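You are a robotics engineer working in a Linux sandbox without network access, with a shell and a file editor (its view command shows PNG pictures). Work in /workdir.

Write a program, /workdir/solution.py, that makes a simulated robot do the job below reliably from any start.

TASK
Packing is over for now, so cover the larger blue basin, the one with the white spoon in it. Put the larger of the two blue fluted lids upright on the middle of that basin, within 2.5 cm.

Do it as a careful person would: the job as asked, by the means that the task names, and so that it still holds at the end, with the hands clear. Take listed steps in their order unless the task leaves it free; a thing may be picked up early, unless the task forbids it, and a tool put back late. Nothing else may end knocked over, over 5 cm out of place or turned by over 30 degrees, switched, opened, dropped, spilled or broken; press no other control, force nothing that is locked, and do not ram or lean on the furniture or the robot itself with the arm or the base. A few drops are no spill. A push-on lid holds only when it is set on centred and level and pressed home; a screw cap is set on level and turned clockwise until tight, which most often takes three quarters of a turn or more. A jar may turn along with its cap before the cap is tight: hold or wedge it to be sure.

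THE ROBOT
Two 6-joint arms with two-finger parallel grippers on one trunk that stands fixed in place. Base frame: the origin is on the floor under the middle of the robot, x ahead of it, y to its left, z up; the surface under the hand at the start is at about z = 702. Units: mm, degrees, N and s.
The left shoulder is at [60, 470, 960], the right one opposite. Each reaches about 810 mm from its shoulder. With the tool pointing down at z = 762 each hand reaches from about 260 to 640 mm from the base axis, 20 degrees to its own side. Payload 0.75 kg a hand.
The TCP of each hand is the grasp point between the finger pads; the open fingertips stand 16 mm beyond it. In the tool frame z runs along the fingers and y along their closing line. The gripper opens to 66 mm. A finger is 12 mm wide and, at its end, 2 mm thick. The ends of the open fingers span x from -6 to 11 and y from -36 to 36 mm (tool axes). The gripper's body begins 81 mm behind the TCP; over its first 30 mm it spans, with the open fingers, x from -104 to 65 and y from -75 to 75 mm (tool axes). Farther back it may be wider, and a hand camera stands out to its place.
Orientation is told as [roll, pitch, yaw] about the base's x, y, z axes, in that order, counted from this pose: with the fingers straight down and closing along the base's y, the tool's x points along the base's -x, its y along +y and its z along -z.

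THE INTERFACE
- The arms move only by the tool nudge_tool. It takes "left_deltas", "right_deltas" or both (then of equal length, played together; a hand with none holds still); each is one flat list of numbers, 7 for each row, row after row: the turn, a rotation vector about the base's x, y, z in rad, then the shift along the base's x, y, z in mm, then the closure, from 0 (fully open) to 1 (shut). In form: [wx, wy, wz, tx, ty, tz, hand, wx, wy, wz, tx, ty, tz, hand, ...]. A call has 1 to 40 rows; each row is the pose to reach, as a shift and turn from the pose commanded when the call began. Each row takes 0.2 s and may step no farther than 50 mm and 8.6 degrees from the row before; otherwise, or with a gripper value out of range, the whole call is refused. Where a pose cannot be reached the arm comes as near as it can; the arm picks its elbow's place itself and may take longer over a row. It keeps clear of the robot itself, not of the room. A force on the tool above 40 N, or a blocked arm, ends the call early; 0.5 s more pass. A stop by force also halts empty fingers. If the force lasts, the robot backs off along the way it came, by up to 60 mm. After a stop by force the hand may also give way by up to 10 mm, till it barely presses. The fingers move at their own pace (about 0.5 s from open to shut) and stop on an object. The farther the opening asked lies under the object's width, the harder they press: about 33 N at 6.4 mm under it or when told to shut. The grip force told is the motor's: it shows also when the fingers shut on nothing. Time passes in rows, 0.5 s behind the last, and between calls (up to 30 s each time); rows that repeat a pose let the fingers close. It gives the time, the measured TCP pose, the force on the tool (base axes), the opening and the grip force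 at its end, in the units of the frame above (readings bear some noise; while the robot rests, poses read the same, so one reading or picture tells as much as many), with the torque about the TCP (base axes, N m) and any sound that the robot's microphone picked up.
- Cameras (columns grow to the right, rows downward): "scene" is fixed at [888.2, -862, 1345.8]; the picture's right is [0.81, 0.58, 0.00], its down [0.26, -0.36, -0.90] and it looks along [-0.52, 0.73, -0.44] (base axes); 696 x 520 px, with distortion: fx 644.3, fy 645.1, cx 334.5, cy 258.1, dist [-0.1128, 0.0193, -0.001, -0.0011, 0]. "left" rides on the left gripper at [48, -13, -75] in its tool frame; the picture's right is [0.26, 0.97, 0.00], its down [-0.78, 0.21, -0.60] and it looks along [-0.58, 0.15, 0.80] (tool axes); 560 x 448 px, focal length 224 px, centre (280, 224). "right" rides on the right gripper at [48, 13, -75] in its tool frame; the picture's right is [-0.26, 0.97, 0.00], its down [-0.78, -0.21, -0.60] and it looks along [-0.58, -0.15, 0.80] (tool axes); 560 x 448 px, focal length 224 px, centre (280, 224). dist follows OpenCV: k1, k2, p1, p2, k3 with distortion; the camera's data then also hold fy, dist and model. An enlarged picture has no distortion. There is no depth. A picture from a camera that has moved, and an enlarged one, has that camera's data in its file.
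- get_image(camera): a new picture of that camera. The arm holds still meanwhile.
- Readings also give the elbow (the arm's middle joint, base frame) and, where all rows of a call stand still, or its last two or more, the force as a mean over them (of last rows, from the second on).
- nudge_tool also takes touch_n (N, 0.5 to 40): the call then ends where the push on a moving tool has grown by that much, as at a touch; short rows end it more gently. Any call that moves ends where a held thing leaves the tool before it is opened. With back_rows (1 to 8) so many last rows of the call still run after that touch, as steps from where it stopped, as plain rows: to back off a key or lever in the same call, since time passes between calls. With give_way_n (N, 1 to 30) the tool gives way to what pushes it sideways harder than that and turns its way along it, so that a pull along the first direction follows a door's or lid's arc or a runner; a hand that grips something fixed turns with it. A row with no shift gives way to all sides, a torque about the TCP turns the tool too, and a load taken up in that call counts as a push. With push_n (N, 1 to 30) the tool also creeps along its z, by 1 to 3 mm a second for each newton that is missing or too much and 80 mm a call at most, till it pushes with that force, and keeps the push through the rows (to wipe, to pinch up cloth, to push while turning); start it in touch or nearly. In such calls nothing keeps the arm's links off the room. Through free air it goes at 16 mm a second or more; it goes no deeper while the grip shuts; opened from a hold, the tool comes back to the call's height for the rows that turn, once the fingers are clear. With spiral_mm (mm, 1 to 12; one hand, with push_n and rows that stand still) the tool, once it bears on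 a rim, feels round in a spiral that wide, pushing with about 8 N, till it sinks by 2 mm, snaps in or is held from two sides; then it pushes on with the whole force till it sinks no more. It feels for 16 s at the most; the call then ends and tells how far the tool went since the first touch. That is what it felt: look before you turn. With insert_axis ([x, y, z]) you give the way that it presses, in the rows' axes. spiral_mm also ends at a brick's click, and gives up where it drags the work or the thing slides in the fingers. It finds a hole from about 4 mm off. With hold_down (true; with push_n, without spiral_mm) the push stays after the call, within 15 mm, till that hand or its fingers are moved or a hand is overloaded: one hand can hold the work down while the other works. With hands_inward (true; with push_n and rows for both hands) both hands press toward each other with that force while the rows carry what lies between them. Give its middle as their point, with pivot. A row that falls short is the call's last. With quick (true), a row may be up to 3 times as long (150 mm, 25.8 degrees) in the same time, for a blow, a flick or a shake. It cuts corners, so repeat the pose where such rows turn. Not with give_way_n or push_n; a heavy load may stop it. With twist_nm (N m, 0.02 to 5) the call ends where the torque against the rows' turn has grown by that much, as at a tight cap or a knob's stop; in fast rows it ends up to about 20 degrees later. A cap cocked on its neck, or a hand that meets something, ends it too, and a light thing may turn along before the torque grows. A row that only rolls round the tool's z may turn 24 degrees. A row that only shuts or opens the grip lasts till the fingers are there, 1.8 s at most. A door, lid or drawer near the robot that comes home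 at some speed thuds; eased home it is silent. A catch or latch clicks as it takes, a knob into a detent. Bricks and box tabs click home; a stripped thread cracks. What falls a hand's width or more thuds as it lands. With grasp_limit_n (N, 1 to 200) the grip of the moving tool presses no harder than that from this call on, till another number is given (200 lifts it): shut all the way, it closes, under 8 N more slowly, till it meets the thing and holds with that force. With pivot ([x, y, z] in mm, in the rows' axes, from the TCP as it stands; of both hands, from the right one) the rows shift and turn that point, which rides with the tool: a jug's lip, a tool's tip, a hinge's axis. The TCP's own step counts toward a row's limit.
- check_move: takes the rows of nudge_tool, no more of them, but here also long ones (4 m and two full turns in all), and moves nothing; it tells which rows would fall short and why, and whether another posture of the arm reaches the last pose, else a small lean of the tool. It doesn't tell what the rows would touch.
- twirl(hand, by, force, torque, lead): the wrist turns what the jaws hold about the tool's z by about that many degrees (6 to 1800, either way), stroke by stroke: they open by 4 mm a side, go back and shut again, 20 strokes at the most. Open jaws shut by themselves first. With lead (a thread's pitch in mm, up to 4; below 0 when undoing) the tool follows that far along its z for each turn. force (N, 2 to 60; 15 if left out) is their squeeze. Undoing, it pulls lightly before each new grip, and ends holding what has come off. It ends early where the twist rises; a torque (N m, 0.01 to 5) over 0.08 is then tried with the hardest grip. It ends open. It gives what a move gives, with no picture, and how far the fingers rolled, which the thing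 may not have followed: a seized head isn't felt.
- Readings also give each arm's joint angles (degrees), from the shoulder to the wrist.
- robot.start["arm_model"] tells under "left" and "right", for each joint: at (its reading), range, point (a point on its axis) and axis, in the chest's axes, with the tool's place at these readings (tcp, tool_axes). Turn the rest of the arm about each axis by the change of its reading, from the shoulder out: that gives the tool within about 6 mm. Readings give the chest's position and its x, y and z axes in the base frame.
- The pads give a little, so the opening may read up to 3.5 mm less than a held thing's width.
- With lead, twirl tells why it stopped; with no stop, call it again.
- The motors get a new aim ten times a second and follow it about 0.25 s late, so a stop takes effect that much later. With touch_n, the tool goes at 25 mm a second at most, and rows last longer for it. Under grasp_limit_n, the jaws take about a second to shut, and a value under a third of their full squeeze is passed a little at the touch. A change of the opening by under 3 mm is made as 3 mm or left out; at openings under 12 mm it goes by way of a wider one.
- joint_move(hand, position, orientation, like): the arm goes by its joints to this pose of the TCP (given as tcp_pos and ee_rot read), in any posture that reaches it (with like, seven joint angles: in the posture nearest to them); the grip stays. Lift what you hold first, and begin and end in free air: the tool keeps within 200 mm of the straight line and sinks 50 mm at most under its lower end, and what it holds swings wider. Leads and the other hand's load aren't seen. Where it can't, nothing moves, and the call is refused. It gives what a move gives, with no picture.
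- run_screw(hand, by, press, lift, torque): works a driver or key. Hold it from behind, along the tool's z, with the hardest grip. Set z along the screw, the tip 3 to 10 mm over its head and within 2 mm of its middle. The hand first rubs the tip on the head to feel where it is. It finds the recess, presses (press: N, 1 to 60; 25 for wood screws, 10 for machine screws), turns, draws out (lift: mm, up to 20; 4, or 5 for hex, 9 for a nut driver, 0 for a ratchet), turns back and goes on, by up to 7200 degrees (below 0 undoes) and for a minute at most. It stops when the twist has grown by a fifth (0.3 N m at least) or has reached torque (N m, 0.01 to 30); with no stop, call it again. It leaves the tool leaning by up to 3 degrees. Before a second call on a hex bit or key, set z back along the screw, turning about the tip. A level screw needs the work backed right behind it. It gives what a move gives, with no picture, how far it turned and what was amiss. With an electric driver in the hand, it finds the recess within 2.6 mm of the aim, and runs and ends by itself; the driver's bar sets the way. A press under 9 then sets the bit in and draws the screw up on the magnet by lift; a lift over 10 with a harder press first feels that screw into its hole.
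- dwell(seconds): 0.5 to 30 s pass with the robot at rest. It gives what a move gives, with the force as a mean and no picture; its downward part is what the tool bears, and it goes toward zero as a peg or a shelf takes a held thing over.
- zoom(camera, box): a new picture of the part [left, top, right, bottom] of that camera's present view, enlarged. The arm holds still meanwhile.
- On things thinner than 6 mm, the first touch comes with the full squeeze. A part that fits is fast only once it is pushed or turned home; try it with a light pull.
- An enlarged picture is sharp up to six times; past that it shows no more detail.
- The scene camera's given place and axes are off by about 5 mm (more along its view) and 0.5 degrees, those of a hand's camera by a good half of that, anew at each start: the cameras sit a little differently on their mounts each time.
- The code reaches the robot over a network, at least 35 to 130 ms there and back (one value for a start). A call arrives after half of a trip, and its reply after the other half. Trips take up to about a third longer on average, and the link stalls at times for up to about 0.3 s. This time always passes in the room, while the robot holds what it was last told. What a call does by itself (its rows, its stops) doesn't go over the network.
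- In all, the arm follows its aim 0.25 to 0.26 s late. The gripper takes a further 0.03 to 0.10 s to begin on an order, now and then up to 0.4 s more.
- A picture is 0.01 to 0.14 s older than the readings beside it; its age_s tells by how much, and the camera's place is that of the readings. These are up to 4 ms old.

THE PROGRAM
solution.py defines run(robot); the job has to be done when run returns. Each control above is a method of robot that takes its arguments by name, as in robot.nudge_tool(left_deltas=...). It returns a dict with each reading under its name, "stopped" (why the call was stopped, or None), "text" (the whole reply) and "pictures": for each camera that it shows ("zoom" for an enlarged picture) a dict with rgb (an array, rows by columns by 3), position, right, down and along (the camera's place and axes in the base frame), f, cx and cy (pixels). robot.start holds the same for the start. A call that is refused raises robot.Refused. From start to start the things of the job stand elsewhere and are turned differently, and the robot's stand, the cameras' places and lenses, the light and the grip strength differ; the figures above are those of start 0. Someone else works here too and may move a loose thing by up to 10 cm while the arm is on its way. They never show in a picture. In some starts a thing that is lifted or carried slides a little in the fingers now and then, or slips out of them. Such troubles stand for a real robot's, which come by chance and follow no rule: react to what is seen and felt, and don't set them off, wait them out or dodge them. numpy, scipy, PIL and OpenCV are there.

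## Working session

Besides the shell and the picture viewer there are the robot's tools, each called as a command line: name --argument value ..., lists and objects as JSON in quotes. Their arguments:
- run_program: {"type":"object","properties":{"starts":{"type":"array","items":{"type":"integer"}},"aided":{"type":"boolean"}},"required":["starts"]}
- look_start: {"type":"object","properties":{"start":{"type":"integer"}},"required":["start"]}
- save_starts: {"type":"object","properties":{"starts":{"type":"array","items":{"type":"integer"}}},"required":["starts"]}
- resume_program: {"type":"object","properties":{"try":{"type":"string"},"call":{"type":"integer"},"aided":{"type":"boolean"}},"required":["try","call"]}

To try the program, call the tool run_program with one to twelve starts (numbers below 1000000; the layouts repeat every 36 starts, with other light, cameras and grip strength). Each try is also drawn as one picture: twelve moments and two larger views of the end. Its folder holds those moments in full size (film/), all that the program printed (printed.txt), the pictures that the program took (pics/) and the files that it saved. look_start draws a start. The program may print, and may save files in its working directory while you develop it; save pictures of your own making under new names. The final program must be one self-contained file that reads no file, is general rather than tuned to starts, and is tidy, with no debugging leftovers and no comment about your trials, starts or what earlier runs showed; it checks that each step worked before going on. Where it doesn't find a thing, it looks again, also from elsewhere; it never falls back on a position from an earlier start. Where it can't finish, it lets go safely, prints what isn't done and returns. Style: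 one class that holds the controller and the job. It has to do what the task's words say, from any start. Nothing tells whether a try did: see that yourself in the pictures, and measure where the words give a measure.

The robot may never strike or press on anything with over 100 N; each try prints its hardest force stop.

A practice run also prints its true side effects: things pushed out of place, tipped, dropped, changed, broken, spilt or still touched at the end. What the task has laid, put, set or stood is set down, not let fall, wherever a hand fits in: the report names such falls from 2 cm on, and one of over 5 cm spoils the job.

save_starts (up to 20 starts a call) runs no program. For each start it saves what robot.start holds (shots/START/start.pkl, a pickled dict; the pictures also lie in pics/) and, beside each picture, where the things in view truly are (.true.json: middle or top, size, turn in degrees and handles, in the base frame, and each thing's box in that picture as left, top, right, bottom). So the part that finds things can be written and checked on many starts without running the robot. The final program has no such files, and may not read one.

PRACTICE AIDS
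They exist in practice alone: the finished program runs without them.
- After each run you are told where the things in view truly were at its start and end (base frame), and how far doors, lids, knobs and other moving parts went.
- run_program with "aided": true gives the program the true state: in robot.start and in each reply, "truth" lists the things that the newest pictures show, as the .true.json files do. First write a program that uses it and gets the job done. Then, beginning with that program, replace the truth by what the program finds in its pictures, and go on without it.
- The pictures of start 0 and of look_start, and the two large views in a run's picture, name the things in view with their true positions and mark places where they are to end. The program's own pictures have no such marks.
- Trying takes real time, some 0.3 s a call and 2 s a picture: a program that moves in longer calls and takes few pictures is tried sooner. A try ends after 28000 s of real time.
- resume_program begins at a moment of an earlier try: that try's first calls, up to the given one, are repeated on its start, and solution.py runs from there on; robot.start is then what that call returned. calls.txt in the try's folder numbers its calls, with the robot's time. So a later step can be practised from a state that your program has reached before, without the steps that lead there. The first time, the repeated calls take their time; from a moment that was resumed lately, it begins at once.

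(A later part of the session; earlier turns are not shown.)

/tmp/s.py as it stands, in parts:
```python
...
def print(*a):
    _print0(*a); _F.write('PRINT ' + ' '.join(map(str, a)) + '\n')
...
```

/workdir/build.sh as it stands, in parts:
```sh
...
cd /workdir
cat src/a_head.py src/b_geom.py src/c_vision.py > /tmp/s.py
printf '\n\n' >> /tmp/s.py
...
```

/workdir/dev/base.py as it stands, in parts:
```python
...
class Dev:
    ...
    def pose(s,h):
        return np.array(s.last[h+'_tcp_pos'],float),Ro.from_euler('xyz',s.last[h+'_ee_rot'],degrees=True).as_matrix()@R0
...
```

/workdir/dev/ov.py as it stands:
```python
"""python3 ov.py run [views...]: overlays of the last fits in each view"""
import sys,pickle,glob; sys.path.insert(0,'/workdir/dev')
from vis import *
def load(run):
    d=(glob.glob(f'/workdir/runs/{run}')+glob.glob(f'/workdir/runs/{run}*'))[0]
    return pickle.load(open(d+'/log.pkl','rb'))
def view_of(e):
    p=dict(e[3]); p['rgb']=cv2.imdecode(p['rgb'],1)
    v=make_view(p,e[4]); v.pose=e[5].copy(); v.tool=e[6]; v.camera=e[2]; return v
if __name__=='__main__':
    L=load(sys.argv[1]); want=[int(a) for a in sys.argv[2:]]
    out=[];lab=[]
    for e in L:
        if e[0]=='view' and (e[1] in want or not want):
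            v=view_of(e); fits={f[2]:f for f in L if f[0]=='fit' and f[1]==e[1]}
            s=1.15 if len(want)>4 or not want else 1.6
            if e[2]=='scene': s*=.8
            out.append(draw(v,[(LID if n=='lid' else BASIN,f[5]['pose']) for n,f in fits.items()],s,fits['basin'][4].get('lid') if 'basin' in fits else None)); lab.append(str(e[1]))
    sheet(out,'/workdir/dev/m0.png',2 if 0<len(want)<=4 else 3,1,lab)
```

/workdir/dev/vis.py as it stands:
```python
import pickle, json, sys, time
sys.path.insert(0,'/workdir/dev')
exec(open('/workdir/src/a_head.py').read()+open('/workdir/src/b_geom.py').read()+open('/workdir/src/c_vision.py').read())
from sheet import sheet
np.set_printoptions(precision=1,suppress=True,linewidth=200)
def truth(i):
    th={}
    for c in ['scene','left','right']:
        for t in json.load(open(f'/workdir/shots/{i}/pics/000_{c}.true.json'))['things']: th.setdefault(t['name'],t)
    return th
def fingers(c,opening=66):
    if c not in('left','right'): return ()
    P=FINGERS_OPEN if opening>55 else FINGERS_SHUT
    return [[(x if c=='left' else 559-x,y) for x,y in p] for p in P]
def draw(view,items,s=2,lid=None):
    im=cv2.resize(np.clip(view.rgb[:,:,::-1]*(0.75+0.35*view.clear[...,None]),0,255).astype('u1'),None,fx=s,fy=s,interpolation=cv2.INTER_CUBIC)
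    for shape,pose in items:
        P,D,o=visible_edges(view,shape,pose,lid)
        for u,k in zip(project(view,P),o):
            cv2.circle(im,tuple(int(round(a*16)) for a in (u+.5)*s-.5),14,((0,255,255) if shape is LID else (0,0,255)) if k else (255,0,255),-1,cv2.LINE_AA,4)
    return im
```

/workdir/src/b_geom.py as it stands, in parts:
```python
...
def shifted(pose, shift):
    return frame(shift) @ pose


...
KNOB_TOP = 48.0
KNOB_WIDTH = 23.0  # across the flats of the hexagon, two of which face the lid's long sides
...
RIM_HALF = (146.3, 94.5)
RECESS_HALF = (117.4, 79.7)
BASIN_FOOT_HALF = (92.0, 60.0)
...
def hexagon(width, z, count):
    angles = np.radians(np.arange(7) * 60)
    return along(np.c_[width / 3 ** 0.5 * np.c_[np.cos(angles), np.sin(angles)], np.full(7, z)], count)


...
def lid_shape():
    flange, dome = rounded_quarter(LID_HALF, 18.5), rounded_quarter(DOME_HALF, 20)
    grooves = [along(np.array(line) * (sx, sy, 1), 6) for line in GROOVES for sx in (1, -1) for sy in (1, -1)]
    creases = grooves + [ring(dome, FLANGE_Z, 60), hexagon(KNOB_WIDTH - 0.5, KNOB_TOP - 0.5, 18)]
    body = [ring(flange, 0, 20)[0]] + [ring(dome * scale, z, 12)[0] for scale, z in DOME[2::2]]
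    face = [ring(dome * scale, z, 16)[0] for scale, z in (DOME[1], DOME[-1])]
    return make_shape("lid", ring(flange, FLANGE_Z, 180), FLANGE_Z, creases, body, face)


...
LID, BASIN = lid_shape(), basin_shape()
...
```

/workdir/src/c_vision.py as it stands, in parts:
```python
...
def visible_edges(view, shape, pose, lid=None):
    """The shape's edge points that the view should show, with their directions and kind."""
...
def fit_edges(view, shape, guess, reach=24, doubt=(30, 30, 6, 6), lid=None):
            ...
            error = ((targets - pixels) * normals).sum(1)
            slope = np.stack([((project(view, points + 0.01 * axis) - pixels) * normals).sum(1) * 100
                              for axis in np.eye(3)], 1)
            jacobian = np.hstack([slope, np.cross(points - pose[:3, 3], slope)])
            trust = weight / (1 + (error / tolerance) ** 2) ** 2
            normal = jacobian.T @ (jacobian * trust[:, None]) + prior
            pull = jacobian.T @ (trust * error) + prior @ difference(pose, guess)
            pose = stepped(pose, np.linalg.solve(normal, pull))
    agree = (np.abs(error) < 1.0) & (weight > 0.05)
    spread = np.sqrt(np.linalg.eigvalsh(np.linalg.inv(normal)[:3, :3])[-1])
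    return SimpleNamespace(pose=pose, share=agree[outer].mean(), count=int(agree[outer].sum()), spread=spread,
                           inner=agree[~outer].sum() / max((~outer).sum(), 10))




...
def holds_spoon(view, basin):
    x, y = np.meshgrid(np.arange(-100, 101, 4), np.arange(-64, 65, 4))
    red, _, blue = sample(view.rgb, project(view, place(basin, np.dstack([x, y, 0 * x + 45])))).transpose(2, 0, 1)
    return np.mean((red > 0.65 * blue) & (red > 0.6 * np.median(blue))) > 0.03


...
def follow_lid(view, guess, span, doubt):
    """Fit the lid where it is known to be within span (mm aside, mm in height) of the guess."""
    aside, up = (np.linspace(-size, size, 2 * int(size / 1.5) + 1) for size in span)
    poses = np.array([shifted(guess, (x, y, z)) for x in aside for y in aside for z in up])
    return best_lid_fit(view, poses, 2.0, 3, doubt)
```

```bash
cd /workdir && python3 - <<'E'
import re
p='src/b_geom.py'; s=open(p).read()
s=s.replace("RECESS_HALF = (117.4, 79.7)","RECESS_HALF = (116.1, 78.4)")
s=s.replace("hexagon(KNOB_WIDTH - 0.5, KNOB_TOP - 0.5, 18)","hexagon(KNOB_WIDTH + 1.5, KNOB_TOP - 0.5, 18)")
open(p,'w').write(s)
p='src/c_vision.py'; s=open(p).read()
s=s.replace("agree = (np.abs(error) < 1.0) & (weight > 0.05)","agree = (np.abs(error) < np.where(outer, 1.0, 1.4)) & (weight > 0.05)")
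s=re.sub(r"def holds_spoon.*?\n\n\n","",s,flags=re.S)
open(p,'w').write(s)
E
cd dev && python3 t9.py; python3 - <<'E'
import sys; sys.path.insert(0,'/workdir/dev')
from ov import *
import os
# all lid views: stats of follow_lid at the logged guess, and with displaced guesses
for d in sorted(glob.glob('/workdir/runs/007*')):
    L=load(os.path.basename(d)); views={e[1]:e for e in L if e[0]=='view'}; done=set()
    for f in L:
        if f[0]=='fit' and f[2]=='lid' and f[1] not in done:
            done.add(f[1]); v=view_of(views[f[1]]); g=f[3]
            dist=np.linalg.norm(v.pose[:3,3]-g[:3,3])
            if dist>290: continue
            t=time.time(); r=follow_lid(v,g,(6,3),(4,4,2,2)); t=time.time()-t
            P,D,o=visible_edges(v,LID,r.pose)
            bad=[follow_lid(v,shifted(r.pose,s),(6,3),(4,4,2,2)) for s in [(25,0,0),(-25,0,0),(0,25,0),(0,-25,0),(60,0,0)]]
            print(d[-8:],f[1],f'dist {dist:.0f} d {r.pose[:3,3]-g[:3,3]} sh {r.share:.2f} n {r.count}/{o.sum()} in {r.inner:.2f}/{(~o).sum()} sp {r.spread:.1f} | bad',' '.join(f'{b.share:.2f}/{b.inner:.2f}' for b in bad),f'{t:.2f}s')
E
```

```text
('basin', 'inner') [0.58, 0.8, 0.96]
('basin', 'outer_x') (873, [-0.17, -0.02, 0.12], np.float64(0.99), np.float64(0.96))
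('basin', 'outer_y') (859, [-0.1, 0.03, 0.17], np.float64(0.97), np.float64(0.94))
('basin', 'recess_x') (425, [-0.33, 0.05, 0.28], np.float64(0.58), np.float64(0.9))
('basin', 'recess_y') (581, [-0.38, -0.06, 0.69], np.float64(0.57), np.float64(0.74))
('lid', 'base_x') (26, [-2.22, -1.81, -1.4], np.float64(0.46), np.float64(0.19))
('lid', 'base_y') (99, [-0.51, -0.01, 0.89], np.float64(0.57), np.float64(0.6))
('lid', 'groove') (2110, [-0.76, 0.02, 0.82], np.float64(0.43), np.float64(0.56))
('lid', 'inner') [0.5, 0.67, 0.73]
('lid', 'knob') (558, [-0.24, 0.16, 0.61], np.float64(0.56), np.float64(0.77))
('lid', 'outer_x') (1692, [-0.14, 0.04, 0.21], np.float64(0.98), np.float64(0.98))
('lid', 'outer_y') (2362, [-0.17, -0.04, 0.09], np.float64(0.99), np.float64(0.99))
7_start0 9 dist 234 d [-2.3 -0.3  0.3] sh 0.98 n 53/54 in 0.60/93 sp 0.4 | bad 0.55/0.30 0.42/0.33 0.51/0.28 0.15/0.30 0.43/0.30 0.14s
7_start0 10 dist 161 d [ 1.1 -1.8  1.3] sh 0.30 n 13/44 in 0.04/77 sp 2.9 | bad 0.25/0.12 0.50/0.03 0.11/0.08 0.15/0.13 0.20/0.17 0.23s
_start11 9 dist 241 d [ 1.5  0.2 -0.4] sh 0.98 n 124/127 in 0.72/87 sp 0.2 | bad 0.56/0.20 0.56/0.22 0.41/0.26 0.26/0.19 0.46/0.22 0.22s
_start11 10 dist 169 d [-7.3 -5.9 -0.6] sh 0.08 n 8/98 in 0.10/71 sp 2.8 | bad 0.13/0.04 0.12/0.11 0.10/0.04 0.08/0.14 0.14/0.10 0.23s
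_start14 9 dist 240 d [2.4 3.  0.1] sh 0.98 n 124/126 in 0.71/87 sp 0.2 | bad 0.63/0.36 0.61/0.33 0.28/0.27 0.32/0.39 0.47/0.33 0.25s
_start14 10 dist 168 d [1.4 2.8 0.3] sh 0.98 n 63/64 in 0.62/73 sp 0.2 | bad 0.49/0.33 0.55/0.39 0.14/0.30 0.25/0.25 0.42/0.21 0.23s
_start14 11 dist 136 d [ 0.7  1.3 -0.1] sh 1.00 n 49/49 in 0.48/64 sp 0.2 | bad 0.53/0.27 0.81/0.32 0.12/0.38 0.07/0.24 0.46/0.33 0.22s
_start14 12 dist 135 d [-0.2 -0.1 -0.5] sh 1.00 n 50/50 in 0.60/63 sp 0.2 | bad 0.50/0.33 0.87/0.17 0.10/0.27 0.25/0.28 0.45/0.29 0.18s
_start14 13 dist 135 d [ 0.6 -1.1  0. ] sh 0.96 n 46/48 in 0.50/28 sp 0.3 | bad 0.48/0.38 0.79/0.29 0.07/0.34 0.18/0.43 0.45/0.29 0.14s
_start14 14 dist 136 d [-0.5 -0.1 -0. ] sh 0.98 n 46/47 in 0.41/29 sp 0.3 | bad 0.49/0.36 0.80/0.26 0.07/0.31 0.29/0.25 0.45/0.40 0.12s
_start14 15 dist 135 d [-0.1  1.4 -5.4] sh 0.65 n 32/49 in 0.50/30 sp 0.4 | bad 0.45/0.15 0.63/0.32 0.16/0.32 0.25/0.11 0.38/0.38 0.19s
_start14 17 dist 140 d [-1.3 -1.8 -1.1] sh 0.88 n 44/50 in 0.48/29 sp 0.4 | bad 0.51/0.32 0.83/0.26 0.28/0.30 0.23/0.33 0.40/0.50 0.16s
_start14 19 dist 248 d [1.7 3.8 5.2] sh 0.86 n 109/127 in 0.55/86 sp 0.4 | bad 0.64/0.23 0.52/0.29 0.69/0.28 0.58/0.31 0.49/0.29 0.27s
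_start21 9 dist 236 d [ 2.9 -1.8  1.2] sh 0.98 n 84/86 in 0.73/95 sp 0.3 | bad 0.55/0.35 0.46/0.32 0.57/0.22 0.29/0.34 0.42/0.26 0.25s
_start21 10 dist 163 d [7.5 0.8 3.8] sh 0.17 n 8/48 in 0.04/72 sp 2.1 | bad 0.11/0.18 0.16/0.07 0.08/0.04 0.14/0.11 0.09/0.19 0.24s
_start26 9 dist 240 d [-1.7 -0.8 -0.1] sh 0.97 n 124/128 in 0.73/85 sp 0.2 | bad 0.71/0.43 0.63/0.22 0.27/0.26 0.33/0.27 0.45/0.24 0.27s
_start26 10 dist 168 d [-0.7 -0.8  0.5] sh 0.97 n 86/89 in 0.61/75 sp 0.2 | bad 0.63/0.21 0.52/0.21 0.12/0.21 0.27/0.25 0.51/0.18 0.23s
_start26 11 dist 136 d [-0.2 -1.  -0.4] sh 0.96 n 47/49 in 0.42/64 sp 0.3 | bad 0.50/0.27 0.65/0.20 0.07/0.29 0.22/0.27 0.42/0.17 0.23s
_start26 12 dist 134 d [ 0.4 -0.2 -0. ] sh 0.98 n 47/48 in 0.41/63 sp 0.3 | bad 0.54/0.17 0.52/0.20 0.06/0.20 0.29/0.28 0.44/0.15 0.25s
_start26 13 dist 133 d [ 1.4 -3.5 -0.1] sh 0.98 n 46/47 in 0.28/29 sp 0.4 | bad 0.53/0.27 0.80/0.17 0.05/0.31 0.33/0.19 0.48/0.18 0.22s
_start26 14 dist 134 d [-0.9  0.2 -0.2] sh 0.96 n 45/47 in 0.46/28 sp 0.3 | bad 0.52/0.24 0.73/0.10 0.05/0.26 0.28/0.24 0.44/0.25 0.22s
_start26 15 dist 134 d [ 0.9  0.6 -4.8] sh 1.00 n 49/49 in 0.47/30 sp 0.3 | bad 0.49/0.17 0.72/0.14 0.05/0.25 0.27/0.12 0.40/0.31 0.22s
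_start26 16 dist 139 d [-0.3 -0.  -0.3] sh 0.98 n 48/49 in 0.50/30 sp 0.3 | bad 0.51/0.17 0.77/0.12 0.09/0.20 0.24/0.24 0.43/0.18 0.21s
_start26 20 dist 236 d [0.8 0.1 1.4] sh 0.98 n 85/87 in 0.68/96 sp 0.3 | bad 0.55/0.42 0.42/0.39 0.51/0.32 0.28/0.30 0.43/0.38 0.24s
_start26 21 dist 165 d [-0.   0.5 -0. ] sh 1.00 n 44/44 in 0.67/73 sp 0.3 | bad 0.47/0.34 0.63/0.25 0.38/0.35 0.05/0.38 0.43/0.25 0.22s
_start26 22 dist 131 d [-0.3  2.8 -0. ] sh 0.84 n 26/31 in 0.52/61 sp 0.4 | bad 0.47/0.27 0.67/0.44 0.29/0.27 0.08/0.37 0.35/0.33 0.19s
7_start3 9 dist 234 d [-2.9  1.2 -0.5] sh 0.98 n 51/53 in 0.67/93 sp 0.4 | bad 0.67/0.23 0.58/0.29 0.23/0.27 0.40/0.12 0.40/0.36 0.23s
7_start3 10 dist 159 d [-8.1  3.7 -2.8] sh 0.97 n 36/37 in 0.56/78 sp 0.3 | bad 0.51/0.20 0.60/0.17 0.10/0.30 0.25/0.23 0.39/0.24 0.22s
_start33 9 dist 240 d [ 1.1  3.2 -0.4] sh 0.96 n 121/126 in 0.71/87 sp 0.3 | bad 0.55/0.40 0.59/0.20 0.29/0.27 0.24/0.25 0.50/0.19 0.26s
_start33 10 dist 169 d [1.2 3.5 0. ] sh 0.99 n 92/93 in 0.50/74 sp 0.2 | bad 0.58/0.20 0.56/0.14 0.16/0.21 0.28/0.15 0.53/0.14 0.24s
_start33 11 dist 134 d [ 0.8  1.1 -0.4] sh 0.98 n 46/47 in 0.38/64 sp 0.2 | bad 0.51/0.27 0.79/0.21 0.14/0.19 0.24/0.16 0.45/0.21 0.23s
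_start33 12 dist 131 d [ 5.8  2.4 -0.6] sh 1.00 n 47/47 in 0.34/29 sp 0.3 | bad 0.51/0.32 0.86/0.11 0.07/0.25 0.25/0.13 0.50/0.12 0.22s
_start33 13 dist 133 d [-1.2  0.3  0.4] sh 1.00 n 46/46 in 0.36/28 sp 0.4 | bad 0.51/0.37 0.79/0.19 0.10/0.15 0.19/0.29 0.42/0.07 0.22s
_start33 14 dist 133 d [-5.8 -0.6  0.7] sh 0.77 n 33/43 in 0.30/27 sp 0.3 | bad 0.53/0.19 0.79/0.23 0.18/0.17 0.24/0.37 0.46/0.24 0.21s
_start33 16 dist 132 d [-2.  -1.6  2.2] sh 0.81 n 34/42 in 0.33/27 sp 0.4 | bad 0.42/0.11 0.85/0.21 0.15/0.17 0.20/0.19 0.38/0.20 0.24s
_start33 18 dist 250 d [1.1 3.  2.1] sh 0.84 n 111/132 in 0.67/85 sp 0.3 | bad 0.57/0.21 0.55/0.23 0.58/0.23 0.63/0.22 0.48/0.20 0.28s
7_start7 9 dist 238 d [ 0.9  0.3 -0.9] sh 0.99 n 132/133 in 0.73/85 sp 0.3 | bad 0.73/0.20 0.59/0.23 0.30/0.27 0.41/0.22 0.50/0.26 0.23s
7_start7 10 dist 164 d [7.6 6.5 4. ] sh 0.08 n 4/48 in 0.14/71 sp 1.6 | bad 0.09/0.19 0.20/0.20 0.05/0.20 0.20/0.06 0.09/0.18 0.13s
```

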